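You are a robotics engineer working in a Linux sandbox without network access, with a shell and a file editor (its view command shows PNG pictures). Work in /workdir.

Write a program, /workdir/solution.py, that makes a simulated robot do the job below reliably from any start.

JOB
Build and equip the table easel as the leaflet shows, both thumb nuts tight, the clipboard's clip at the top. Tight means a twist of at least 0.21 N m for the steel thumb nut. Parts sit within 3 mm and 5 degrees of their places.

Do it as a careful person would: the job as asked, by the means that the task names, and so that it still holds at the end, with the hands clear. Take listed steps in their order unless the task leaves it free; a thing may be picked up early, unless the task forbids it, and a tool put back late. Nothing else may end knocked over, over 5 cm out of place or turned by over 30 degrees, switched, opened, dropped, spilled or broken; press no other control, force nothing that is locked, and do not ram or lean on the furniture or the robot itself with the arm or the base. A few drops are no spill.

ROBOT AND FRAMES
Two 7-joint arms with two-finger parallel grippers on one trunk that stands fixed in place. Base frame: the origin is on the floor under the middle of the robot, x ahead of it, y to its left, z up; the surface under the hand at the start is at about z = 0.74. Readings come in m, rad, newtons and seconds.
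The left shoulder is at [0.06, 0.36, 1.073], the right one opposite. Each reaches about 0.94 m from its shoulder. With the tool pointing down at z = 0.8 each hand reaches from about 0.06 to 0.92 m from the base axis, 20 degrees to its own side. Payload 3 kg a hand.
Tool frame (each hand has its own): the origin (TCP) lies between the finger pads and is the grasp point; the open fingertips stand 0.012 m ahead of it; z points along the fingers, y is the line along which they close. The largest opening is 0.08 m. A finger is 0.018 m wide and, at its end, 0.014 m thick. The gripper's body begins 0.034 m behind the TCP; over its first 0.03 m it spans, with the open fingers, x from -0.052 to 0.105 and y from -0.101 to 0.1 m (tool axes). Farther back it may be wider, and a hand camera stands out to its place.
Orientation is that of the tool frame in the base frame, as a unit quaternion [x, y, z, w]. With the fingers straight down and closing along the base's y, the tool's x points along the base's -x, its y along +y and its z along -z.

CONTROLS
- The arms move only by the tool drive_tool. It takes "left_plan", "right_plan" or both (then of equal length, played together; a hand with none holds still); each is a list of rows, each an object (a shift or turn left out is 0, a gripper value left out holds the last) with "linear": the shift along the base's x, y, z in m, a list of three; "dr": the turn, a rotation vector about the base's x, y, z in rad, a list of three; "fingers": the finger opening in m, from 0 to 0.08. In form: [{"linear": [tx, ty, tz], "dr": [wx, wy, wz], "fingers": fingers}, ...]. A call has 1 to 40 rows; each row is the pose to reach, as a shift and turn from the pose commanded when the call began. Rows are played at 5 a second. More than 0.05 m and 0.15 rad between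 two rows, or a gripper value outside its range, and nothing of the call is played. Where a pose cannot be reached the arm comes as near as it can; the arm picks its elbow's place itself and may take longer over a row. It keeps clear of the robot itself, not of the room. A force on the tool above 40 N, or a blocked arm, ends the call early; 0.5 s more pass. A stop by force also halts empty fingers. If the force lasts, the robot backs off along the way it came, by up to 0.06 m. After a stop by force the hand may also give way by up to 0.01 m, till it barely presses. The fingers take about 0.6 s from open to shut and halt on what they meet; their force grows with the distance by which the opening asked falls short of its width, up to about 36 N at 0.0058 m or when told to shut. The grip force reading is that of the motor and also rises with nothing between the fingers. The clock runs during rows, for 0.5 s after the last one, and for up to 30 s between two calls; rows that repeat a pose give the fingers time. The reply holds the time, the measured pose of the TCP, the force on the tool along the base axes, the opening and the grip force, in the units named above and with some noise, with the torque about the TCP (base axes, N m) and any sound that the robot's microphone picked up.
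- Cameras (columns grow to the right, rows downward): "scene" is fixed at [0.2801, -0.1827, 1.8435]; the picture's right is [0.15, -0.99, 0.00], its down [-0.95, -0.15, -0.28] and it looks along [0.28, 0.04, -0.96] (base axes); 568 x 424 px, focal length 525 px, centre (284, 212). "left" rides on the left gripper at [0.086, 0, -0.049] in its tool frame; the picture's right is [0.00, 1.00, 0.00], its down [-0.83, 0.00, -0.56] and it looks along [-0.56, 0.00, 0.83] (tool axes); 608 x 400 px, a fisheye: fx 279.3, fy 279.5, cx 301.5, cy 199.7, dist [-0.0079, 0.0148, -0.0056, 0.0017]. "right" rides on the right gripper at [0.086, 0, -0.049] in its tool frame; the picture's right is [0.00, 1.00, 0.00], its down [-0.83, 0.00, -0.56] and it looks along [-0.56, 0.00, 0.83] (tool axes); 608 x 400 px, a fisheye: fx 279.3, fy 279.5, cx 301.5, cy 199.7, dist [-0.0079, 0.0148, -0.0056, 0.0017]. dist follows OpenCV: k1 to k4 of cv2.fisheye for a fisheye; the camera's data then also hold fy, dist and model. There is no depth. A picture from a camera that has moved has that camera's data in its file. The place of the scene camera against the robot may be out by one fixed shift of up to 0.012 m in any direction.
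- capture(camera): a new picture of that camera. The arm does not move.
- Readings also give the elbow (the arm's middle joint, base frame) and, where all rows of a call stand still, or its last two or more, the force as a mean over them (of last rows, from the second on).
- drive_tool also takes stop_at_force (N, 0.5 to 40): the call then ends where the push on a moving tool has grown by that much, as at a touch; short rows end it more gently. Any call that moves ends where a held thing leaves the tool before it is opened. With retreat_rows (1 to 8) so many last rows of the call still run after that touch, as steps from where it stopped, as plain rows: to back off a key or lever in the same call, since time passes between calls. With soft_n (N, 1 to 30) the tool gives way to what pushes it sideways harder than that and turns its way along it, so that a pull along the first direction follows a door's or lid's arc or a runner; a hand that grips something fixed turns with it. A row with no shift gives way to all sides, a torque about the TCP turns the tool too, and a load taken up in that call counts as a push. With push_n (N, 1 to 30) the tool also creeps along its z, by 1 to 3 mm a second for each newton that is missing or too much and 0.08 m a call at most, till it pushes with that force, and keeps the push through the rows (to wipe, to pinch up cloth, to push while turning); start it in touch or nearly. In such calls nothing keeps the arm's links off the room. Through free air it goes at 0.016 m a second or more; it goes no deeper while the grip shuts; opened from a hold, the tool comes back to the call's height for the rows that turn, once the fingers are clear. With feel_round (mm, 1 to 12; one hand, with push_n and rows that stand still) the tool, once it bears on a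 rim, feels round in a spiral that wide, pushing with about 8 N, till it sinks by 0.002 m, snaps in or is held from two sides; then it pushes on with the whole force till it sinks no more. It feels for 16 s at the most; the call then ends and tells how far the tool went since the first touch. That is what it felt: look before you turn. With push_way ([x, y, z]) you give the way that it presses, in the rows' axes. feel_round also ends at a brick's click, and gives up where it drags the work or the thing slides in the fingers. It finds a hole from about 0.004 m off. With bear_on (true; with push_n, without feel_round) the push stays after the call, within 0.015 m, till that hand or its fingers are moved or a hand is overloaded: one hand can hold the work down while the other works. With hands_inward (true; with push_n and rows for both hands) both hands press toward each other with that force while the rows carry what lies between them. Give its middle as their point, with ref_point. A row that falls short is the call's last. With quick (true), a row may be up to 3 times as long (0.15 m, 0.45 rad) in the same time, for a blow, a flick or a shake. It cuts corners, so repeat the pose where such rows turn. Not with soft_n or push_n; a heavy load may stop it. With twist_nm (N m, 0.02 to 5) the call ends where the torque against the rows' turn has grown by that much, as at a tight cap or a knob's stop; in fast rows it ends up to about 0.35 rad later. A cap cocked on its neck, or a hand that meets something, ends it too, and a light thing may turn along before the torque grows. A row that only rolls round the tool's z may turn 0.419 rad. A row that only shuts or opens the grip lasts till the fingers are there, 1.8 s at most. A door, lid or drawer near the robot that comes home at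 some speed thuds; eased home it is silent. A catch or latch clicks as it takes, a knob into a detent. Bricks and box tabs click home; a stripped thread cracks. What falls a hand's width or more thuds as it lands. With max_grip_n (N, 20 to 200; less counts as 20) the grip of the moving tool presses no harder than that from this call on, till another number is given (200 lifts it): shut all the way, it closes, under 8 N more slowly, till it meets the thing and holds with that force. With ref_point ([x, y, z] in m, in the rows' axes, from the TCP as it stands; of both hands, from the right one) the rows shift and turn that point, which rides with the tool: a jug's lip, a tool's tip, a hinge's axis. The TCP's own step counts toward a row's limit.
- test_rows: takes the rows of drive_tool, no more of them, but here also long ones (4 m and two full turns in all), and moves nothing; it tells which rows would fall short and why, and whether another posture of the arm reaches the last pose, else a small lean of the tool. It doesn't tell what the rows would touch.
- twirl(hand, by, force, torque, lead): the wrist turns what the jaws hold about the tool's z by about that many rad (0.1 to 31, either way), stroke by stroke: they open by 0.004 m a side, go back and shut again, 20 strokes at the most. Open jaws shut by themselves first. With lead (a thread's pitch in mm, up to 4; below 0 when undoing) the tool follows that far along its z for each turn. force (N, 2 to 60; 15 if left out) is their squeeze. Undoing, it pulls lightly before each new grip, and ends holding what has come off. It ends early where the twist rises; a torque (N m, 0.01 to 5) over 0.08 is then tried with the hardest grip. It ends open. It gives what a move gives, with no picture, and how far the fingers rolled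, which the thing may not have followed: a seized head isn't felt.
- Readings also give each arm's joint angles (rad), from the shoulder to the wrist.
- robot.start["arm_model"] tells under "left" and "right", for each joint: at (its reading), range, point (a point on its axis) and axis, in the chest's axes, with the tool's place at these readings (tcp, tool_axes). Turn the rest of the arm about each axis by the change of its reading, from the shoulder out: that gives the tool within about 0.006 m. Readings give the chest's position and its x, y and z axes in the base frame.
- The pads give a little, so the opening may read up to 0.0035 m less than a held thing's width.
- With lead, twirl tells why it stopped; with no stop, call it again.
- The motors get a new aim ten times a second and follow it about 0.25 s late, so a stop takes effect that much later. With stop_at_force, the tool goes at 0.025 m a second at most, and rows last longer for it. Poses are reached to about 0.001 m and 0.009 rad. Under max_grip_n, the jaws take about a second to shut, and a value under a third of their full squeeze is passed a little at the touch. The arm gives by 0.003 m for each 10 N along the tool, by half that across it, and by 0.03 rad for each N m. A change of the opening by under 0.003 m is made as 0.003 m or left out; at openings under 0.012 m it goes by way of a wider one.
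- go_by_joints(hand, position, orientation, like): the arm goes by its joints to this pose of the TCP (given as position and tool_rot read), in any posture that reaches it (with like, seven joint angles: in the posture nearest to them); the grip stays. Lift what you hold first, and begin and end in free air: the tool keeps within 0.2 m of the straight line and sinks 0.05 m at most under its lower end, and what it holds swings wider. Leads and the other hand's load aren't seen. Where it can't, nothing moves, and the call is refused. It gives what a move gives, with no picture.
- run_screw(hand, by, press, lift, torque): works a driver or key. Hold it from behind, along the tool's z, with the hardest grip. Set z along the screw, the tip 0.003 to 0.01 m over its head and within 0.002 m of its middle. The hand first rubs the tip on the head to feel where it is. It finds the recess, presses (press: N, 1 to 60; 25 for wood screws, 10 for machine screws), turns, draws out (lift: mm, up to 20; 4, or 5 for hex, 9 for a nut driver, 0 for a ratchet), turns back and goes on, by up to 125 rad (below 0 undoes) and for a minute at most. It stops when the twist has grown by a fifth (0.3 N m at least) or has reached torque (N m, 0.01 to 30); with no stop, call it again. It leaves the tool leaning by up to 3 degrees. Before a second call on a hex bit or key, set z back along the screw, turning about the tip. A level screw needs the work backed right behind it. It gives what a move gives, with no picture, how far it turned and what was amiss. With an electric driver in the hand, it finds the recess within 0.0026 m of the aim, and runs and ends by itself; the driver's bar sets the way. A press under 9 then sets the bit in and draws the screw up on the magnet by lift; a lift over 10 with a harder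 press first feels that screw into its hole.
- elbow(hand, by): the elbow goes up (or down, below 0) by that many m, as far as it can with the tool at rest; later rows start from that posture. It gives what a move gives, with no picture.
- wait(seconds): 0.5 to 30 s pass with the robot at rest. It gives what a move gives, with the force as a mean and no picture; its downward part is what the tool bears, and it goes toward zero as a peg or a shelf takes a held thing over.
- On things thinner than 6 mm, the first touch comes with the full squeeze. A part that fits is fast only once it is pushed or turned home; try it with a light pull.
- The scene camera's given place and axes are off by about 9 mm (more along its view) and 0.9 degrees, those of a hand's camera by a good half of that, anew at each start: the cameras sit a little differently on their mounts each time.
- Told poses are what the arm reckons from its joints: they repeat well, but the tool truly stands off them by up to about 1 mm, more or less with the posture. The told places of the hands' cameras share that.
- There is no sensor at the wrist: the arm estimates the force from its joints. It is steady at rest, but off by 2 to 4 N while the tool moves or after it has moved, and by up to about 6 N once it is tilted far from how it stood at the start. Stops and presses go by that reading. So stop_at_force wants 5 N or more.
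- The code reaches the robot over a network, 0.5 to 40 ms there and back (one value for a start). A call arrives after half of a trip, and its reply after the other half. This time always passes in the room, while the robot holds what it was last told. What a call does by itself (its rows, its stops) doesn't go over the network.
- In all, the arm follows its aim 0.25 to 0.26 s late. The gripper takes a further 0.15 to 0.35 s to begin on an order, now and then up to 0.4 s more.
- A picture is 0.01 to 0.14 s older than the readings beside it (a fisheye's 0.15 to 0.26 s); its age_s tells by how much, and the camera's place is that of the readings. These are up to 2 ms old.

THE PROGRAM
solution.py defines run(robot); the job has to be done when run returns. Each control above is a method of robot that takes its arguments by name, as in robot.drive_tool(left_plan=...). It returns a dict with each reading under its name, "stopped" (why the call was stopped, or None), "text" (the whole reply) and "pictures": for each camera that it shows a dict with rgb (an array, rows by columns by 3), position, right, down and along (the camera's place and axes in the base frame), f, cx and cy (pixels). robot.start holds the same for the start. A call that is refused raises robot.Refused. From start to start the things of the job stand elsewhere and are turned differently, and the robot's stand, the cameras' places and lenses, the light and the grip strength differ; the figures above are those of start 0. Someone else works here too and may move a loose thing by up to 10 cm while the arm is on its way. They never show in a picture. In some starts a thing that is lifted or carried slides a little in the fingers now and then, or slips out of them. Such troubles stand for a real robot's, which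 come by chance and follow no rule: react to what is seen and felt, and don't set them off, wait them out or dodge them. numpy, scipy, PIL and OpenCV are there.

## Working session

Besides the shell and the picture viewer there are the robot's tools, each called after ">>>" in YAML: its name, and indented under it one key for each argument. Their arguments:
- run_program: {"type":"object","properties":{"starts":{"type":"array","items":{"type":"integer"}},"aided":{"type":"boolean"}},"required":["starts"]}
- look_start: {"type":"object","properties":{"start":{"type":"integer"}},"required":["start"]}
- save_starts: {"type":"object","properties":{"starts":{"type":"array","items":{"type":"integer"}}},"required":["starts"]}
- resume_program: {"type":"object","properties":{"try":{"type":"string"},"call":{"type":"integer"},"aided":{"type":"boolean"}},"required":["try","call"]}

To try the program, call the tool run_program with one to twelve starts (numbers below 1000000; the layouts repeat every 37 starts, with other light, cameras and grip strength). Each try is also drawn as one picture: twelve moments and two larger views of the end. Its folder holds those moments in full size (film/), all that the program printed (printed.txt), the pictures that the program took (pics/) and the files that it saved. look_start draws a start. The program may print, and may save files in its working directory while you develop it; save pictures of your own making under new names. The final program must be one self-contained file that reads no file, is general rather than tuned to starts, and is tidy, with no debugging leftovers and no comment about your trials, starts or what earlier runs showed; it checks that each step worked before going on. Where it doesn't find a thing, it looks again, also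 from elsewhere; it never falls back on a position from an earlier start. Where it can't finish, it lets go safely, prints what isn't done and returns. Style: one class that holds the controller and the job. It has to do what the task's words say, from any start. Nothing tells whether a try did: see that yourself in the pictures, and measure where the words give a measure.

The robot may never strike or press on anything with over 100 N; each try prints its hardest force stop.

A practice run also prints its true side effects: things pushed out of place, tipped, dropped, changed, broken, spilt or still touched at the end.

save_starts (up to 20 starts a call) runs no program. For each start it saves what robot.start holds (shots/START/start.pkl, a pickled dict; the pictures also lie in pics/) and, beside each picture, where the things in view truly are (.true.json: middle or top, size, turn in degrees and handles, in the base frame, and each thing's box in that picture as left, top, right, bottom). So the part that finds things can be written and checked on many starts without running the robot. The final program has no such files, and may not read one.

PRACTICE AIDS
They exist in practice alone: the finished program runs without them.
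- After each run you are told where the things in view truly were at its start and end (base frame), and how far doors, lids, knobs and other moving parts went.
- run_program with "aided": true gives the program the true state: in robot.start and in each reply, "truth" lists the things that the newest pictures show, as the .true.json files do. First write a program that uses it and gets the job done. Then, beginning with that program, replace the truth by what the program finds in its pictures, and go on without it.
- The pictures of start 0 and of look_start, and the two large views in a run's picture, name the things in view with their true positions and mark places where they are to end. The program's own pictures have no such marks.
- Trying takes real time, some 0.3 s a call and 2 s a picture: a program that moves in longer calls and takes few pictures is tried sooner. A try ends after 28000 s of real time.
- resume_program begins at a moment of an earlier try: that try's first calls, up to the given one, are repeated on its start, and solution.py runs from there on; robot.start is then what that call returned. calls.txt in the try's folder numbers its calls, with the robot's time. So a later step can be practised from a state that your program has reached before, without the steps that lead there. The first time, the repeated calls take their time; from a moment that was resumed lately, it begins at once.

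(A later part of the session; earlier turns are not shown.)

```bash
cd /workdir; ps aux | grep -c "[d]ry"; ps aux | grep "[p]ython" | head; cat v/dall.txt | head -80; ls -la v/d*.txt | head -50; wc -l src/*.py
```

```text
5
agent     5505  0.0  0.0   3660  2416 ?        S    06:31   0:00 xargs -P 2 -I{} sh -c python dry.py  {} > v/d{}.txt 2>&1
agent     5738  0.0  0.1   5260  4204 ?        S    07:14   0:00 sh -c python dry.py  17 > v/d17.txt 2>&1
agent     5742  0.0  0.1   5260  4188 ?        S    07:14   0:00 sh -c python dry.py  18 > v/d18.txt 2>&1
-rw-r--r-- 1 agent agent   91 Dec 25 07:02 v/d0.txt
-rw-r--r-- 1 agent agent  268 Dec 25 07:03 v/d1.txt
-rw-r--r-- 1 agent agent  123 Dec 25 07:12 v/d10.txt
-rw-r--r-- 1 agent agent  238 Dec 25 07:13 v/d11.txt
-rw-r--r-- 1 agent agent  156 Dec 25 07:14 v/d12.txt
-rw-r--r-- 1 agent agent  100 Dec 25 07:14 v/d13.txt
-rw-r--r-- 1 agent agent  533 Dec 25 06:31 v/d14.txt
-rw-r--r-- 1 agent agent  190 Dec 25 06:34 v/d15.txt
-rw-r--r-- 1 agent agent  369 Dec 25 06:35 v/d16.txt
-rw-r--r-- 1 agent agent   15 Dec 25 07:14 v/d17.txt
-rw-r--r-- 1 agent agent   17 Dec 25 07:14 v/d18.txt
-rw-r--r-- 1 agent agent 1288 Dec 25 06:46 v/d19.txt
-rw-r--r-- 1 agent agent  313 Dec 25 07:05 v/d2.txt
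-rw-r--r-- 1 agent agent  663 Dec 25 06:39 v/d21.txt
-rw-r--r-- 1 agent agent  317 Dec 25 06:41 v/d22.txt
-rw-r--r-- 1 agent agent  617 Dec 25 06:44 v/d23.txt
-rw-r--r-- 1 agent agent  473 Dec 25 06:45 v/d24.txt
-rw-r--r-- 1 agent agent  569 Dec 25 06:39 v/d25.txt
-rw-r--r-- 1 agent agent   65 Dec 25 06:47 v/d26.txt
-rw-r--r-- 1 agent agent 1223 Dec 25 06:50 v/d27.txt
-rw-r--r-- 1 agent agent  311 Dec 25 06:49 v/d28.txt
-rw-r--r-- 1 agent agent  373 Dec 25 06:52 v/d29.txt
-rw-r--r-- 1 agent agent  303 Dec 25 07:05 v/d3.txt
-rw-r--r-- 1 agent agent   66 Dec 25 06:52 v/d30.txt
-rw-r--r-- 1 agent agent  101 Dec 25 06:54 v/d31.txt
-rw-r--r-- 1 agent agent  217 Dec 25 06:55 v/d32.txt
-rw-r--r-- 1 agent agent  159 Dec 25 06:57 v/d33.txt
-rw-r--r-- 1 agent agent   65 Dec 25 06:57 v/d34.txt
-rw-r--r-- 1 agent agent  288 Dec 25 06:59 v/d35.txt
-rw-r--r-- 1 agent agent   66 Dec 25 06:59 v/d36.txt
-rw-r--r-- 1 agent agent   65 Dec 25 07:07 v/d4.txt
-rw-r--r-- 1 agent agent  154 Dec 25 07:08 v/d5.txt
-rw-r--r-- 1 agent agent  371 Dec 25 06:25 v/d6.txt
-rw-r--r-- 1 agent agent  375 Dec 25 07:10 v/d7.txt
-rw-r--r-- 1 agent agent  252 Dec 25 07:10 v/d8.txt
-rw-r--r-- 1 agent agent  112 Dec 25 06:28 v/d9.txt
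-rw-r--r-- 1 agent agent    0 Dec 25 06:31 v/dall.txt
   211 src/a_geom.py
   109 src/b_parts.py
   244 src/c_vision.py
   110 src/c_vision2.py
   127 src/d_arm.py
    87 src/d_grips.py
    45 src/d_stances.py
   323 src/e_control.py
   383 src/f_handle.py
   274 src/g_arrange.py
   127 src/h_job.py
  2040 total
```

```bash
cd /workdir; cat dr.sh; cat pr.sh; cat build.py; cat devfoot.py; cat x1.py; ls
```

```text
#!/bin/bash
# dr.sh [flags] -- starts
fl=""; while [[ "$1" == -* ]]; do fl="$fl $1"; shift; done
export OMP_NUM_THREADS=1 OPENBLAS_NUM_THREADS=1
printf "%s\n" "$@" | xargs -P 2 -I{} sh -c "python dry.py $fl {} > v/d{}.txt 2>&1"
for i in "$@"; do cat v/d$i.txt | uniq | sed 's/  */ /g' | cut -c1-600; done
#!/bin/bash
# pr.sh RUN [from] [to] [all]
d=$(ls -d runs/$1 runs/$1* 2>/dev/null | head -1); f=$d/trace.txt; [ -f $f ] || f=$d/printed.txt
awk -v a=${2:-0} -v b=${3:-99999} '{ if (match($0,/\[[0-9]+\]/)) n=substr($0,RSTART+1,RLENGTH-2)+0; if (n>=a && n<=b) print }' $f | if [ -z "$4" ]; then grep -v '^   \[[0-9]*\] [a-z ]* sup \(0\.[789]\|1\.\)' | grep -v '\] \(error\|after\|turned\|seated\|sits\) '; else cat; fi | sed 's/; the commanded pose.*//; s/doubt.*//; s/  */ /g' | cut -c1-170
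import sys,glob,base64
fs=sorted(glob.glob('/workdir/src/*.py')); src=''
for f in fs:
    t=open(f).read().rstrip()+'\n'
    src+=t if not src else ('\n' if t.startswith('    ') else '\n\n')+t
for f in sys.argv[1:]:
    if f.endswith('.pkl'): src+='\nSTATE=%r\n'%base64.b64encode(open(f,'rb').read()).decode()
    else: src+=open(f).read()
open('/workdir/solution.py','w').write(src); compile(src,'solution.py','exec'); print(src.count('\n'),'lines')

# ================================================================ DEV
import pickle, time, os, traceback, base64
np.set_printoptions(precision=2, suppress=True, linewidth=200)
STATE=None
_out=open('trace.txt','w'); _print=print
def print(*a,**k):
    _print(*a,file=_out,flush=True)
    if str(a[0]).startswith(('not done','The easel','giving')): _print(*a)
class Recorder:
    def __init__(s, robot, n=0):
        s._r=robot; s.start=robot.start; s.Refused=robot.Refused; s.n=n; s.f=open('log.pkl','wb'); pickle.dump(('start',{},robot.start),s.f); s.last=robot.start; s.truth=robot.start.get('truth')
    def __getattr__(s, name):
        def call(**kw):
            s.n+=1
            r=getattr(s._r,name)(**kw); pickle.dump((name,kw,r),s.f); s.f.flush()
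            if 'left_position' in r: s.last=r
            if r.get('pictures') and r.get('truth'): s.truth=r['truth']
            if (r.get('stopped') and not kw.get('stop_at_force')) or any('out of reach' in k for k in r): print(f'   [{s.n}] {name} stopped:',(r.get('stopped') or 'REACH')[:110])
            snd=[(k,v) for k,v in r.items() if 'sound' in k or 'heard' in k]
            if snd: print(f'   [{s.n}] SOUND',snd)
            return r
        return call
def mm(T): return np.r_[T[:3,3]*1000, untwist(T)[3:]/DEG].round(2)
def six(v): return np.r_[v[:3]*1000,v[3:]/DEG].round(2)
def draw(view,items,scale=2,gain=1.2):
    im=cv2.resize(np.clip(view.image[...,::-1]*gain,0,255).astype(np.uint8),None,fx=scale,fy=scale,interpolation=cv2.INTER_CUBIC)
    for edges,col in items:
        for u in project(view,edges[:,:3]):
            cv2.circle(im,tuple(int(round(((x+0.5)*scale-0.5)*16)) for x in u),12,col,-1,cv2.LINE_AA,4)
    return np.ascontiguousarray(im[::-1,::-1])
DEVNAMES={'washer':'washer','nut':'nut','peg':'peg','tape':'tape','yellow':'yellow cup','blue':'blue cup'}
class Dev(EaselJob):
    def __init__(s,robot):
        if STATE:
            n,d=pickle.loads(base64.b64decode(STATE)); s.astray=[]; s.__dict__.update(d); s.restored=s.restored if isinstance(s.restored,list) else []; s.robot=Recorder(robot,n); s.relink()
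        else: super().__init__(Recorder(robot))
    def relink(s):
        for t in s.things:
            if t.joint: t.joint=next(j for j in JOINTS if j.name==t.joint.name)
    def save(s,tag):
        pickle.dump((s.robot.n,{k:v for k,v in s.__dict__.items() if k not in('robot',)}),open(f'state_{s.robot.n}.pkl','wb')); print(f'== [{s.robot.n}] t={s.robot.last.get("time_s",0):.0f} cpu={time.process_time():.0f}',tag)
    def look(s,arm):
        v=super().look(arm); v.n=s.robot.n; v.items=[]
        pickle.dump(Record(**{**vars(v),'image':None}),open(f'view_{v.n}.pkl','wb'))
        return v
    def trace(s,tag,*a):
        if a and isinstance(a[0],Record):
            view,model,found,prior,others=a
            print(f'   [{view.n}] {tag:9s} sup {found.support:.2f} n {found.count:.0f} d',mm(inv(prior)@found.T),'doubt',six(found.doubt)[:3])
            view.items.append((visible_edges(view,model,found.T,others),[(0,0,255),(0,255,0),(255,255,0),(255,0,255)][len(view.items)%4]))
            pickle.dump(Record(**{**vars(view),'image':None}),open(f'view_{view.n}.pkl','wb'))
        elif tag=='DONE':
            if not hasattr(s,'saved'): s.saved=set()
            if a[0] in s.saved or not s.mounted(a[0]): return
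            s.saved.add(a[0]); t=s.mounted(a[0])[0]; s.save(a[0]+' '+s.versus(t))
        elif tag=='found': print(f'   [{s.robot.n}] found',*a,s.versus(Record(kind=a[0],T=s.stand@pose(a[1][:3]/1000)@turn(*a[1][3:]*DEG))))
        elif tag=='shelve': print(f'   [{s.robot.n}]',tag,*a[:4])
        else: print(f'   [{s.robot.n}]',tag,*[six(x) if isinstance(x,np.ndarray) and x.shape==(6,) and tag in('error','after','seated','sits','step','felt') else x for x in a])
    def from_truth(s):
        for t in s.robot.start['truth']:
            for k,kind in DEVNAMES.items():
                if k in t['name']:
                    c=np.array(t['centre']); l=apply(inv(s.stand),c)
                    R=turn(y=-t['tilt']*DEG) if l[0]<-0.205 or t['tilt']>80 else turn(x=-t['tilt']*DEG)
                    s.things.append(Record(kind=kind,T=pose(c)@R@pose(-middle_of(kind)),seat=None, joint=None))
    def versus(s,t):
        c=apply(t.T,middle_of(t.kind)); xs=[x for x in s.robot.truth or [] if t.kind.split()[0] in x['name']]
        if not xs: return ''
        x=min(xs,key=lambda x:norm(x['centre']-c)); return f"TRUE d={((c-x['centre'])*1000).round(1)} tilt {x['tilt']} vs {angle_between(t.T[:3,2],UP)/DEG:.0f}"
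    def find_missing(s):
        m=s.missing(); super().find_missing()
        if m: s.save('found')
    def recover(s):
        print(f'   [{s.robot.n}] recover'); super().recover()
    def slide_plate(s,*a):
        super().slide_plate(*a); s.save('slid')
def run(robot):
    Dev(robot).run()
ba.py
base.py
build.py
cam.py
corr0.pkl
corr1.pkl
dev.py
devfoot.py
dr.sh
dry.py
e1.py
e2.py
e3.py
e4.py
e5.py
ed.py
fake.py
hv.py
lg.py
m_clip.py
m_fing.py
m_hold.py
m_plate.py
m_things.py
metro.py
metro2.py
o4.txt
orth.py
pics
pr.sh
runs
shots
solution.py
src
src_bak1
src_bak2
src_bak3
start0
sv.py
t.py
t10.py
t11.py
t12.py
t13.py
t14.py
t15.py
t2.py
t3.py
t4.py
t5.py
t6.py
t7.py
t8.py
t9.py
tab.py
tab2.py
tr.py
v
vt.py
x1.py
x2.py
x3.py
x_survey.py
zv.py
```

```bash
cd /workdir; cat src/a_geom.py src/b_parts.py
```

```text
"""Builds and equips the table easel of the leaflet.

Parts are located by fitting their edge models to the hand cameras' pictures.  Before each
joint the held part and its seat are measured in the same picture, then the part is lowered
under a force limit and the result is checked.  Lengths are in metres, poses are 4 x 4 matrices.
"""
import itertools
from types import SimpleNamespace as Record

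import cv2
import numpy as np
from numpy.linalg import inv, norm
from scipy import ndimage
from scipy.spatial import ConvexHull
from scipy.spatial.transform import Rotation

MM = 0.001
DEG = np.pi / 180
UP = np.array([0.0, 0.0, 1.0])
LABELS = itertools.count()


# ---------------------------------------------------------------- poses

def pose(position=(0, 0, 0), rotation=None):
    T = np.eye(4)
    T[:3, 3] = position
    if rotation is not None:
        T[:3, :3] = rotation
    return T


def shift(x=0.0, y=0.0, z=0.0):
    return pose((x, y, z))


def turn(x=0.0, y=0.0, z=0.0):
    """The pose that turns by a rotation vector."""
    return pose(rotation=Rotation.from_rotvec((x, y, z)).as_matrix())


def twist(six):
    return shift(*six[:3]) @ turn(*six[3:])


def untwist(T):
    return np.r_[T[:3, 3], Rotation.from_matrix(T[:3, :3]).as_rotvec()]


def apply(T, points):
    return np.asarray(points) @ T[:3, :3].T + T[:3, 3]


def about(point, T):
    """The motion T, carried out about a point."""
    return pose(point) @ T @ pose(-np.asarray(point))


def unit(v):
    return v / (norm(v, axis=-1, keepdims=True) + 1e-12)


def yaw_of(T):
    return np.arctan2(T[1, 0], T[0, 0])


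def angle_between(a, b):
    return np.arctan2(norm(np.cross(a, b)), np.dot(a, b))


def align(a, b):
    """The shortest turn that takes the direction a to b."""
    return turn(*unit(np.cross(a, b)) * angle_between(a, b))


def levelled(T):
    return pose(T[:3, 3]) @ turn(z=yaw_of(T))


def wrap(angle):
    return (angle + np.pi) % (2 * np.pi) - np.pi


# ---------------------------------------------------------------- shapes

def hull(corners):
    """A convex solid: its corners, and its faces as rows (outward normal, offset)."""
    corners = np.asarray(corners, float)
    faces = np.unique(ConvexHull(corners).equations.round(7), axis=0)
    middle = (corners.min(0) + corners.max(0)) / 2
    return Record(corners=corners, faces=faces, middle=middle, radius=norm(corners - middle, axis=1).max())


def box(xs, ys, zs):
    """A box from its limits in millimetres."""
    return hull([(x * MM, y * MM, z * MM) for x in xs for y in ys for z in zs])


def ring_points(radius, z, count, centre=(0, 0)):
    a = (np.arange(count) + 0.5) * 2 * np.pi / count
    return np.c_[centre[0] + radius * np.cos(a), centre[1] + radius * np.sin(a), np.full(count, z)] * MM


def cylinder(radius, zs, centre=(0, 0)):
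    return hull(np.vstack([ring_points(radius, z, 16, centre) for z in zs]))


def moved(T, solids):
    out = []
    for s in solids:
        normals = s.faces[:, :3] @ T[:3, :3].T
        faces = np.c_[normals, s.faces[:, 3] - normals @ T[:3, 3]]
        out.append(Record(corners=apply(T, s.corners), faces=faces, middle=apply(T, s.middle), radius=s.radius))
    return out


def line(a, b, pitch=4.0, dark=(0, 0, 0)):
    """Samples of a straight edge given in millimetres: rows (point, tangent, way to its darker side, label)."""
    a, b = np.array(a, float), np.array(b, float)
    count = max(2, int(round(norm(b - a) / pitch)))
    margin = min(0.25, 1.5 / norm(b - a))
    points = a + np.linspace(margin, 1 - margin, count)[:, None] * (b - a)
    return np.c_[points * MM, np.tile([*unit(b - a), *dark, next(LABELS)], (count, 1))]


def outline(corners, pitch=4.0, dark=0):
    """Samples of a closed polygon; dark is 1 where it is darker inside, -1 where outside."""
    corners = np.array(corners, float)
    rows = []
    for a, b in zip(corners, np.roll(corners, -1, 0)):
        rows.append(line(a, b, pitch, unit(corners.mean(0) - (a + b) / 2) * dark))
    return np.vstack(rows)


def rectangle(xs, ys, z, pitch=4.0, dark=0):
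    return outline([(xs[0], ys[0], z), (xs[1], ys[0], z), (xs[1], ys[1], z), (xs[0], ys[1], z)], pitch, dark)


def box_edges(xs, ys, zs, pitch=4.0):
    uprights = [line((x, y, zs[0]), (x, y, zs[1]), pitch) for x in xs for y in ys]
    return np.vstack([rectangle(xs, ys, z, pitch) for z in zs] + uprights)


def circle(radius, z, count, centre=(0, 0), dark=0):
    outward = ring_points(1 / MM, 0, count)
    return np.c_[ring_points(radius, z, count, centre), np.cross(UP, outward), -dark * outward, np.full(count, next(LABELS))]


def moved_edges(T, edges):
    return np.c_[apply(T, edges[:, :3]), edges[:, 3:6] @ T[:3, :3].T, edges[:, 6:9] @ T[:3, :3].T, edges[:, 9]]


def shape(solids, edges, rods=()):
    """A model: convex solids, edge samples and rods (frame, radius, z from, z to), seen by their flanks."""
    return Record(solids=list(solids), edges=np.vstack(edges), rods=list(rods))


def joined(*placed):
    """One model from pairs of pose and model."""
    return shape([s for T, m in placed for s in moved(T, m.solids)],
                 [moved_edges(T, m.edges) + np.r_[np.zeros(9), i / len(placed)] for i, (T, m) in enumerate(placed)],
                 [(T @ rod[0], *rod[1:]) for T, m in placed for rod in m.rods])


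def flanks(rod, eye):
    """The two outlines of a rod as seen from a point."""
    frame, radius, z0, z1 = rod
    x, y, _ = apply(inv(frame), eye) / MM
    spread = np.arccos(min(1.0, radius / (np.hypot(x, y) + 1e-9)))
    rows = []
    for a in np.arctan2(y, x) + np.array([-spread, spread]):
        foot = radius * np.cos(a), radius * np.sin(a)
        rows.append(line((*foot, z0), (*foot, z1), 2.0))
    return moved_edges(frame, np.vstack(rows))


def first_hit(eye, ways, solids, grow=0.0):
    """How far each ray from the eye goes till it meets one of the solids, grown by a margin, and which one."""
    depth, index = np.full(len(ways), np.inf), np.full(len(ways), -1)
    for i, s in enumerate(solids):
        towards = s.middle - eye
        near = np.flatnonzero(towards @ towards - np.maximum(ways @ towards, 0) ** 2 < (s.radius + 3 * MM) ** 2)
        if len(near):
            rate = s.faces[:, :3] @ ways[near].T
            rate[np.abs(rate) < 1e-12] = 1e-12
            t = (grow - s.faces[:, 3] - s.faces[:, :3] @ eye)[:, None] / rate
            enter = np.where(rate < 0, t, 0).max(0).clip(0)
            met = enter < np.minimum(np.where(rate > 0, t, np.inf).min(0), depth[near])
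            depth[near[met]], index[near[met]] = enter[met], i
    return depth, index


def hidden(eye, points, solids, grow):
    """Which points the solids, grown by a margin, hide from the eye."""
    return first_hit(eye, unit(points - eye), solids, grow)[0] < norm(points - eye, axis=1)


def clearance(points, solids, limit=0.03):
    """The least distance from the points to the solids (below zero inside one), up to a limit."""
    least = limit
    for s in solids:
        near = points[np.sum((points - s.middle) ** 2, 1) < (s.radius + max(least, 0)) ** 2]
        if len(near):
            least = min(least, (near @ s.faces[:, :3].T + s.faces[:, 3]).max(1).min())
    return least


def distance(model, T, solids, limit=0.012):
    """The least distance between a model at a pose and the solids, up to a limit."""
    corners = apply(inv(T), np.vstack([s.corners for s in solids]))
    return min(clearance(apply(T, model.edges[:, :3]), solids, limit), clearance(corners, model.solids, limit))
# ---------------------------------------------------------------- the kit
# The plate's frame lies on its top in the middle of the easel, x to the rear.  The parts' own
# frames lie in the middle of their undersides.  Figures in this section are millimetres.

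SLOPE = 20 * DEG
MAT, TABLE = -16.0, -25.0
STUD_X, STUD_Y, STUD_TOP = 103.0, 35.0, 44.5
DOWELS = (-84.1, -23.9, 38.1)


def place(x=0.0, y=0.0, z=0.0, yaw=0.0):
    return shift(x * MM, y * MM, z * MM) @ turn(z=yaw * DEG)


def on_slope(x):
    """The frame on a cheek's sloping edge."""
    return place(x, 0, 26.6 + (x + 98) * np.tan(SLOPE)) @ turn(y=-SLOPE)


def plate_shape():
    edges = [box_edges((-112, 124.6), (-198, 122), (MAT, 0), 6), circle(15.3, 20, 24, (80, -164))]
    edges += [rectangle((-70.6, 70.6), (y - 6.6, y + 6.6), 0, dark=1) for y in (-70, 70)]
    edges += [circle(26, 0, 36, (x, -164), dark=1) for x in (-78, -2)]
    solids = [box((-112, 124.6), (-198, 122), (MAT, 0)), cylinder(15.3, (0, 20), (80, -164))]
    solids += [cylinder(3, (0, STUD_TOP), (STUD_X, y)) for y in (-STUD_Y, STUD_Y)]
    rods = [(place(STUD_X, y), 2.9, 0, STUD_TOP - 3) for y in (-STUD_Y, STUD_Y)]
    return shape(solids, edges, rods + [(place(80, -164), 15.3, 0, 18)])


def cheek_shape():
    ridge = [(x, on_slope(x)[2, 3] / MM) for x in (-99, 58.5)]
    profile = [(-70, 0), (-99, 0), *ridge, (58.5, 15.7), (120.5, 15.7), (120.5, 0), (70, 0)]
    edges = [line((a[0], y, a[1]), (b[0], y, b[1])) for a, b in zip(profile, profile[1:]) for y in (-6, 6)]
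    edges += [line((x, -6, z), (x, 6, z), 3) for x, z in profile[1:-1]]
    solids = [hull([(x * MM, y * MM, z * MM) for x, z in [(-99, 0), *ridge, (58.5, 0)] for y in (-6, 6)]),
              box((58.5, 120.5), (-6, 6), (0, 15.7)), box((-70, 70), (-6, 6), (-11, 0))]
    for x in DOWELS:
        solids += moved(on_slope(x), [cylinder(3, (0, 7.5))])
        edges.append(moved_edges(on_slope(x), circle(2.8, 7.5, 12)))
    return shape(solids, edges, [(on_slope(x), 3, -0.5, 6.5) for x in DOWELS])


def strip_shape(width, length, height, holes):
    limits = (-width / 2, width / 2), (-length / 2, length / 2), (0, height)
    bores = [circle(radius, height, 12, (0, side * y), dark=1) for y, radius in holes for side in (-1, 1)]
    return shape([box(*limits)], [box_edges(*limits, 6)] + bores)


def ledge_shape():
    profile = [(-7.5, 10), (16, 10), (16, 0), (-16, 0), (-16, 28), (-7.5, 28)]
    edges = [line((x, -120, z), (x, 120, z), 6) for x, z in profile]
    edges += [outline([(x, y, z) for x, z in profile]) for y in (-120, 120)]
    edges += [circle(3.6, 10, 12, (0, y), dark=1) for y in (-70, 70)]
    return shape([box((-16, 16), (-120, 120), (0, 10)), box((-16, -7.5), (-120, 120), (10, 28))], edges)


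def clipboard_shape():
    board = (-70, 70), (-95, 95), (0, 4.8)
    clip = (48.9, 68.2), (-24, 24), (4.8, 7.8)
    handle = (53.5, 63), (-14.5, 14.5), (7.8, 23.6)
    paper = rectangle((-65.4, 63.5), (-90.5, 90.5), 4.8, 6, dark=-1)
    return shape([box(*board), box(*clip), box(*handle)],
                 [box_edges(*board, 6), paper, rectangle(*clip[:2], 7.8, 3), box_edges(*handle, 3)])


def ring_shape(radius, bore, height, dark=0):
    return shape([cylinder(radius, (0, height))],
                 [circle(radius, height, 28), circle(radius, 0, 28), circle(bore, height, 16, dark=dark)],
                 [(np.eye(4), radius, 0, height)])


def nut_shape():
    return shape([cylinder(13.8, (5.3, 16)), cylinder(8, (0, 5.3))],
                 [circle(13.7, 16, 28), circle(13.7, 5.3, 28), circle(3.1, 16, 12, dark=1), circle(8, 0, 16)],
                 [(np.eye(4), 13.7, 5.3, 16)])


def peg_shape():
    head = hull(np.vstack([ring_points(6.8, 9, 16), ring_points(6.8, 24.2, 16), ring_points(4, 28, 16)]))
    return shape([head, cylinder(3, (0, 9))], [circle(4, 28, 12), circle(6.8, 24.2, 12), circle(6.8, 9, 16)],
                 [(np.eye(4), 6.8, 9, 24.2), (np.eye(4), 3, 0, 9)])


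def cup_shape():
    body = hull(np.vstack([ring_points(22, 0, 16), ring_points(25, 4, 16), ring_points(25, 46, 16)]))
    return shape([body], [circle(25, 46, 40), circle(22, 46, 40)], [(np.eye(4), 25, 5, 46)])


def stand_shape():
    """The mat with its rails, holders and peg block, in the frame that the plate has at first."""
    boxes = [((-210, 130), (-487, 412), (TABLE, MAT)), ((-190, -160), (-212, -122), (MAT, -2))]
    boxes += [((-100, 125), (y - 5, y + 5), (MAT, -6)) for y in (232, 322)]
    boxes += [((x - 16, x + 16), (-430, -262), (MAT, 0)) for x in (-155, -85)]
    boxes += [((-20, 110), (-447, -267), (MAT, -6))]
    bores = [circle(3.7, -2, 12, (-175, y), dark=1) for y in (-142, -192)]
    return shape([box(*b) for b in boxes], [box_edges(*b, 8) for b in boxes] + bores)


PLATE, STAND = plate_shape(), stand_shape()
TABLE_TOP = box((-255, 600), (-700, 900), (TABLE - 40, TABLE))
LEAFLET = joined((place(z=TABLE + 6) @ turn(y=30 * DEG),
                  shape([box((0, 30), (-210, 210), (-6, 297))], [outline([(0, -210, 0), (0, 210, 0), (0, 210, 297), (0, -210, 297)], 8)])))
SHAPES = {"cheek": cheek_shape(), "bar": strip_shape(24, 170, 12, [(35, 3.8)]), "washer": ring_shape(11, 3.35, 5, 1),
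          "nut": nut_shape(), "slat": strip_shape(28, 240, 10, [(70, 3.6), (107, 3.4)]), "ledge": ledge_shape(),
          "peg": peg_shape(), "clipboard": clipboard_shape(), "tape": ring_shape(27, 16, 19),
          "yellow cup": cup_shape(), "blue cup": cup_shape(), "leaflet": LEAFLET}
RACKED = [("cheek", place(-85, -346, 0, -90)), ("cheek", place(-155, -346, 0, -90)), ("bar", place(-80, 277, -6)),
          ("slat", place(-20, 277, -6)), ("slat", place(41, 277, -6)), ("ledge", place(105, 277, -6)),
          ("clipboard", place(45, -357, -6))]
```

```bash
cd /workdir; cat src/d_arm.py src/d_grips.py src/d_stances.py
```

```text
# ---------------------------------------------------------------- arms and hands

DOWN = pose(rotation=np.diag([-1.0, 1.0, -1.0]))
OPEN = 0.08
TIP = 12.3


def box_skin(xs, ys, zs, pitch):
    """Points on the faces of a box given in millimetres."""
    points = grid(*(np.linspace(a, b, int(np.ceil((b - a) / pitch)) + 1) for a, b in (xs, ys, zs)))
    return points[np.any((points == points.min(0)) | (points == points.max(0)), 1)] * MM


def fingertip_shape():
    """The outlines of the black pads of the open hand."""
    lines = [((8.7, 49.4, -4), (8.7, 49.25, 9), (0, -1, 0)), ((8.7, 42.5, 9.9), (8.7, 48.5, 9.9), (0, 0, -1)),
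             ((7, 48.2, -5.5), (-7, 48.2, -5.5), (0, -1, 0)), ((-8.7, 40.5, -5.2), (-8.7, 47.5, -5.4), (0, 0, 1)),
             ((-8.7, 39.9, -5), (-8.7, 39.9, 0.5), (0, 1, 0))]
    edges = np.vstack([line(a, b, 1.2, dark) for a, b, dark in lines])
    return shape([], [edges, edges * [*np.tile([1, -1, 1], 3), -1]])


FINGERTIPS = fingertip_shape()
PALM = hull(np.vstack([grid((-20, 20), (-101, 101), [-34]), grid((-28, 28), (-103, 103), (-48, -100))]) * MM)
BODY_SKIN = np.vstack([box_skin((-20, 20), (-101, 101), (-48, -34), 7), box_skin((-31, 31), (-103, 103), (-100, -48), 9),
                       box_skin((-52, -28), (-17, 17), (-75, -40), 8), box_skin((30, 105), (-20, 20), (-78, -34), 8),
                       *(ring_points(52, z, 24) for z in range(-200, -99, 14))])
FINGER_SKIN = np.vstack([box_skin((-9, 9), (0, 14), (-6, 9), 3.6), box_skin((-10, 10), (8, 20), (-15, -8), 5),
                         box_skin((-10.5, 10.5), (12, 26.5), (-34, -17), 5.5)])
TIP_SKIN = grid(np.linspace(-8.7, 8.7, 5), np.linspace(0, 13, 5), [TIP]) * MM
BALL = unit(grid(*[steps(2, 1)] * 3)[np.abs(grid(*[steps(2, 1)] * 3)).max(1) == 2])


def both_fingers(points, opening):
    points = points + (0, opening / 2, 0)
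    return np.vstack([points, points * (1, -1, 1)])


def finger_solids(opening):
    tip = grid((-9, 9), (0, 14), (-6.5, TIP))
    shank = np.vstack([grid((-9, 9), (6, 14), [-5]), grid((-10.5, 10.5), (12, 26.5), (-24, -35))])
    return [hull(half) for corners in (tip, shank) for half in np.split(both_fingers(corners * MM, opening), 2)]


def posture(arm, T):
    """How an arm with its elbow up stands for a tool pose, or for an array of them."""
    def across(v, axis):
        return unit(v - axis * np.sum(v * axis, -1, keepdims=True))

    upper, lower = 0.3266, 0.3928
    axis = T[..., :3, 2]
    flange = T[..., :3, 3] - 0.207 * axis - arm.shoulder
    outward = across(flange * (1, 1, 0), axis)
    for _ in range(5):
        wrist = flange - 0.088 * outward
        stretch = norm(wrist, axis=-1, keepdims=True)
        dip = 0.212 + np.arccos(np.clip((stretch ** 2 + lower ** 2 - upper ** 2) / (2 * stretch * lower), -1, 1))
        forearm = unit(wrist) * np.cos(dip) - across(UP, unit(wrist)) * np.sin(dip)
        outward = unit(outward + 2 * across(forearm, axis))
    roll = arm.side * np.arctan2(np.sum(np.cross(outward, T[..., :3, 0]) * axis, -1), -np.sum(outward * T[..., :3, 0], -1))
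    swivel = np.sum(unit(np.cross(UP, wrist)) * np.cross(outward, axis), -1)
    return Record(wrist=wrist + arm.shoulder, forearm=forearm, stretch=stretch[..., 0], roll=wrap(roll + 0.785),
                  bend=np.arccos(np.sum(forearm * axis, -1)), swivel=np.arccos(np.clip(swivel, -1, 1)))


def strain(arm, T):
    """How near a tool pose takes the arm to its limits: nil well inside them, infinite beyond."""
    p = posture(arm, T)
    shares = np.array([(p.stretch - 0.66) / 0.05, (0.55 - p.bend) / 0.3, (np.abs(p.roll) - 2.0) / 0.6,
                       (p.swivel - 0.9) / 0.7, (0.36 - p.stretch) / 0.08, (-arm.side * T[..., 1, 3] - 0.15) / 0.18])
    return np.where(shares.max(0) > 1, np.inf, np.sum(np.maximum(shares, 0) ** 2, 0))


def arm_skin(arm, T):
    """Points on the hand's body, the wrist and the forearm's end."""
    p = posture(arm, T)
    return np.vstack([apply(T, BODY_SKIN)] + [p.wrist - back * p.forearm + 0.075 * BALL for back in (0, 0.07, 0.14)])


def leeway(arm, T, opening, solids, limit=11 * MM):
    """What the hand has to spare from the solids, beyond the least that it needs; below zero it would touch."""
    if clearance(apply(T, both_fingers(TIP_SKIN, opening)), solids, MM) < 0.2 * MM:
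        return -1.0
    fingers = clearance(apply(T, both_fingers(FINGER_SKIN, opening)), solids, limit + 1.2 * MM) - 1.2 * MM
    return fingers if fingers < 0 else min(fingers, clearance(arm_skin(arm, T), solids, limit + 3 * MM) - 3 * MM)


def tool_pose(position, axis, heading):
    """The tool pointing along an axis; with the heading nil its camera is on the robot's side."""
    return pose(position) @ align(-UP, axis) @ turn(z=heading) @ DOWN


def heading_of(arm, T):
    """A pose's heading, counted so that the wrist turns between any two headings without meeting its stop."""
    heading = yaw_of(align(T[:3, 2], -UP) @ T @ DOWN)
    return heading + 2 * np.pi * np.round((radial(arm, T[:3, 3]) + arm.side * (posture(arm, T).roll - 0.785) - heading) / (2 * np.pi))


def radial(arm, point):
    return np.arctan2(point[1] - arm.shoulder[1], point[0] - arm.shoulder[0])


def blend(arm, A, B, share, turn_share):
    """The pose a share of the way from A to B, turned by another share; a cup in the hand tilts no more than it must."""
    a, b = heading_of(arm, A), heading_of(arm, B)
    mean = A + turn_share * (B - A)
    T = tool_pose((A + share * (B - A))[:3, 3], unit(mean[:3, 2]), a + turn_share * (b - a))
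    if arm.load and arm.load.kind in CUPS:
        T = about(T[:3, 3], align((T @ arm.load.in_hand)[:3, 2], unit((mean @ arm.load.in_hand)[:3, 2]))) @ T
    return T


def between(arm, A, B, stride, swing=0.13):
    """Poses that lead from A to B, the latter included."""
    angle = abs(heading_of(arm, B) - heading_of(arm, A)) + angle_between(A[:3, 2], B[:3, 2])
    count = np.ceil(max(norm(B[:3, 3] - A[:3, 3]) / stride, angle / swing, 1))
    return [blend(arm, A, B, t, t) for t in np.arange(1, count + 1) / count]


def paced(poses, strides):
    """Rows along the poses, each no longer than the stride that is given for its place."""
    moves = np.array([untwist(inv(A) @ B) for A, B in zip(poses, poses[1:])])
    lengths, angles = norm(moves[:, :3], axis=1), norm(moves[:, 3:], axis=1)
    durations = np.maximum((lengths + 0.1 * angles) / np.minimum(strides[1:], strides[:-1]), angles / 0.13)
    times = np.r_[0, np.cumsum(durations + 1e-6)]
    places = np.interp(np.linspace(0, times[-1], int(times[-1]) + 2)[1:-1], times, np.arange(len(poses)))
    return [poses[int(p)] @ twist(moves[int(p)] * (p % 1)) for p in places] + poses[-1:]
# ---------------------------------------------------------------- grips and seats

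def grips(width, spots, headings, leans=range(-36, 37, 6), force=36, cost=0.0, back=0.0):
    """Tool poses in a part's frame.

    A spot is (x, y, height of the fingertips) in mm; the first is the best.  The TCP stays back from it by so many mm.
    """
    rows = []
    for rank, (x, y, z) in enumerate(spots):
        for heading, lean in grid(headings, leans):
            height = z + (TIP - back) * np.cos(lean * DEG) + 9 * abs(np.sin(lean * DEG))
            rows.append(Record(T=place(x, y, height, heading) @ turn(y=lean * DEG) @ DOWN @ shift(z=-back * MM), force=force,
                               width=width * MM, cost=cost + 0.25 * np.sqrt(rank) + (lean / 24) ** 2))
    return rows


def skew_grips(width, height, depths, leans):
    """Grips for a round part that lies on its side: the fingertips reach so deep past a point on its axis."""
    return [Record(T=place(0, 0, height, heading) @ turn(y=side * lean * DEG) @ DOWN @ shift(z=(depth - TIP) * MM),
                   force=36, width=width * MM, cost=2 + lean / 45 + (7 - depth) / 4)
            for depth, lean, side, heading in grid(depths, leans, (-1, 1), (0, 180))]


def overturned(kind):
    return about(middle_of(kind), turn(y=np.pi))


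ALL_ROUND = np.arange(0, 360, 15)
CHEEK_SPOTS = [(10, 0, 42), (10, 0, 50)]
STRIP_SPOTS = [(0, y, z) for z in (-2, 1) for y in (0, -20, 20, -40, 40)]
GRIPS = {"cheek": grips(12, CHEEK_SPOTS, [180]) + grips(12, CHEEK_SPOTS, [0], cost=0.8),
         "bar": grips(24, STRIP_SPOTS, (-90, 90)),
         "slat": grips(28, STRIP_SPOTS, (-90, 90)),
         "ledge": grips(32, STRIP_SPOTS, (-90, 90)),
         "washer": grips(22, [(0, 0, 0.9)], ALL_ROUND, range(-24, 25, 12)),
         "nut": grips(26.6, [(0, 0, 6.5), (0, 0, 2)], ALL_ROUND, range(-36, 37, 12))
         + skew_grips(26.6, 11.5, (7, 3), (45, 54, 70, 90, 105))
         + [Record(**{**vars(grip), "T": overturned("nut") @ grip.T})
            for grip in grips(26.6, [(0, 0, 0.8)], ALL_ROUND, (-50, 0, 50), back=5)],
         "peg": grips(13.6, [(0, 0, 12), (0, 0, 16)], ALL_ROUND, range(-36, 37, 12))
         + skew_grips(13.6, 17, [-0.7], [45]) + skew_grips(13.6, 18.3, [0.7], [54])
         + skew_grips(13.6, 16, (5.3, 3), (75, 90, 105)),
         "clipboard": grips(9.5, [(58.2, 0, 10)], (-90, 90)) + grips(29, [(58.2, 0, 10)], (0, 180), range(-42, 43, 6), cost=0.5),
         "tape": grips(54, [(0, 0, 3), (0, 0, 8)], ALL_ROUND, range(-24, 25, 12), force=25),
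         **{kind: grips(50, [(0, 0, 24), (0, 0, 30)], ALL_ROUND, range(-24, 25, 8), force=20) for kind in CUPS}}
# Tilts at which a part may be let go, each with the tilt at which it then comes to rest.
SETTLING = {"nut": ((0, 0), (24, 0), (90, 90), (108, 90)), "peg": ((0, 0), (90, 90))}
# Poses to drag a flat part: the shut fingers press on its top; the ledge is pinched by its lip, however the hand leans.
DRAGS = {"washer": grips(0, [(0, 0, 5)], ALL_ROUND, range(-24, 25, 12)),
         "clipboard": grips(0, [(x, 0, 4.8) for x in (-10, -25)], (0, 180), range(-48, 49, 6)),
         **{kind: grips(0, [(0, y, z) for y in (0, 20, -20, 42, -42)], (0, 180, -12, 168, 12, 192), range(-48, 49, 6))
            for kind, z in (("bar", 12), ("slat", 10))},
         "ledge": [Record(T=place(-13, y, 26) @ turn(y=-lean * DEG) @ turn(z=heading * DEG) @ DOWN, width=30 * MM,
                          cost=(lean / 12) ** 2 + abs(y) / 100)
                   for y, lean, heading in grid(steps(105, 21), np.arange(0, 31, 3), (-90, 90))]}
# Grips by which the plate is slid: on the wall between its recesses, or on a cheek.
HANDLES = {"plate": grips(24, [(-40, -164, -10)], (-90, 90), range(-30, 31, 10)),
           "cheek": grips(12, [(-55, 0, 18), (10, 0, 42)], (0, 180), range(-30, 31, 10))}


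def alike(kind):
    """The turns that leave a part as it was."""
    angles = ALL_ROUND if kind in ROUND else (0, 180) if kind in ("bar", "slat") else (0,)
    return [place(yaw=a) for a in angles]


def make_joint(name, kind, seat, entry, hosts=()):
    """A part's place in the plate's frame, how far it sinks in there (mm), and the joints that carry it."""
    return Record(name=name, kind=kind, seat=seat, entry=entry * MM, hosts=hosts)


CHEEKS = ("left cheek", "right cheek")
SIDES = (("left", 1), ("right", -1))
JOINTS = [*(make_joint(f"{name} cheek", "cheek", place(0, 70 * side), 11) for name, side in SIDES),
          make_joint("clamp bar", "bar", place(STUD_X, 0, 16), STUD_TOP - 16),
          *(make_joint(f"{name} washer", "washer", place(STUD_X, STUD_Y * side, 28), STUD_TOP - 28) for name, side in SIDES),
          *(make_joint(f"{name} nut", "nut", place(STUD_X, STUD_Y * side, 39), STUD_TOP - 39) for name, side in SIDES),
          make_joint("middle slat", "slat", on_slope(DOWELS[1]), 7.5, CHEEKS),
          make_joint("top slat", "slat", on_slope(DOWELS[2]), 7.5, CHEEKS),
          make_joint("ledge", "ledge", on_slope(DOWELS[0]), 7.5, CHEEKS),
          *(make_joint(f"{name} peg", "peg", on_slope(DOWELS[2]) @ place(0, 107 * side, 1), 9, ("top slat",)) for name, side in SIDES),
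          make_joint("clipboard", "clipboard", on_slope(DOWELS[0]) @ place(62.5, 0, 10), 18, ("ledge",)),
          make_joint("tape", "tape", place(80, -164), 20),
          make_joint("yellow cup", "yellow cup", place(-2, -164, -12), 12),
          make_joint("blue cup", "blue cup", place(-78, -164, -12), 12)]
NUT_SEAT, NUT_GRIP, PITCH = 33 * MM, 19.5 * MM, 1.0 * MM
NUT_JOINTS = [joint for joint in JOINTS if joint.kind == "nut"]
# ---------------------------------------------------------------- stances of the plate
# Where the studs or the post are out of reach, the plate is slid and turned on the mat for a while.

STANCE_AXES = np.arange(-180, 16, 5), np.arange(-100, 61, 5), np.arange(-5, 91, 2.5)
STANCES = np.array([place(x, y, 0, yaw) for x, y, yaw in grid(*STANCE_AXES)]).reshape(*map(len, STANCE_AXES), 4, 4)
STRIDES = norm(grid(*[(-1, 0, 1)] * 3), axis=1).reshape(3, 3, 3)
PLATE_RIM = rectangle((-112, 124.6), (-198, 122), 0, 8)[:, :3]
# Points of the plate that must stay over the mat, since parts are pressed in there.
PLATE_LOADS = np.array([(x * MM, y * MM, 0, 1) for x, y in ((STUD_X, STUD_Y), (38, 107), (-50, 0), (-40, -164))])


def stance_of(T):
    return np.r_[T[:2, 3] / MM, yaw_of(T) / DEG]


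def nearest_stance(T):
    return tuple(np.abs(axis - value).argmin() for axis, value in zip(STANCE_AXES, stance_of(T)))


def in_plate_way(plates, T, kind):
    """For each pose of the plate, whether a round thing at T is too near it."""
    offset = apply(T, middle_of(kind))[:2] - plates[..., :2, 3]
    local = np.einsum("...ji,...j->...i", plates[..., :2, :2], offset) - PLATE.solids[0].middle[:2]
    outside = np.maximum(np.abs(local) - np.ptp(PLATE_RIM, axis=0)[:2] / 2, 0)
    radius = SHAPES[kind].solids[0].radius if T[2, 2] < 0.99 else np.abs(SHAPES[kind].edges[:, 0]).max()
    return norm(outside, axis=-1) < radius + 7 * MM


def wrenching(way, point):
    """The largest twist that a hand at a point of the plate needs to slide it along a way, for each newton of its friction."""
    centre, spread = np.array([6, -25, 0]) * MM, 0.11
    moves = np.array([untwist(pose(-centre) @ inv(A) @ B @ pose(centre)) for A, B in zip(way, way[1:])])
    forces = unit(moves[:, [0, 1, 5]] * (1, 1, spread))
    return np.abs(spread * forces[:, 2] + np.cross(centre - point, forces * (1, 1, 0))[:, 2]).max()


def plate_way(cost, goal, start):
    """Poses that lead from the start to a stance, down the slope of the cost and smoothed."""
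    padded, cells = np.pad(cost, 1, constant_values=np.inf), [np.array(goal)]
    while cost[tuple(cells[-1])] > 0:
        around = padded[tuple(slice(i, i + 3) for i in cells[-1])] + np.where(STRIDES > 0, STRIDES, np.inf)
        cells.append(cells[-1] + np.unravel_index(around.argmin(), around.shape) - 1)
    way = np.array([[axis[i] for axis, i in zip(STANCE_AXES, cell)] for cell in cells[::-1]])
    way = np.vstack([stance_of(start), ndimage.uniform_filter1d(way, 3, axis=0, mode="nearest")[1:-1], way[-1]])
    return np.array([place(x, y, 0, yaw) for x, y, yaw in way])
```

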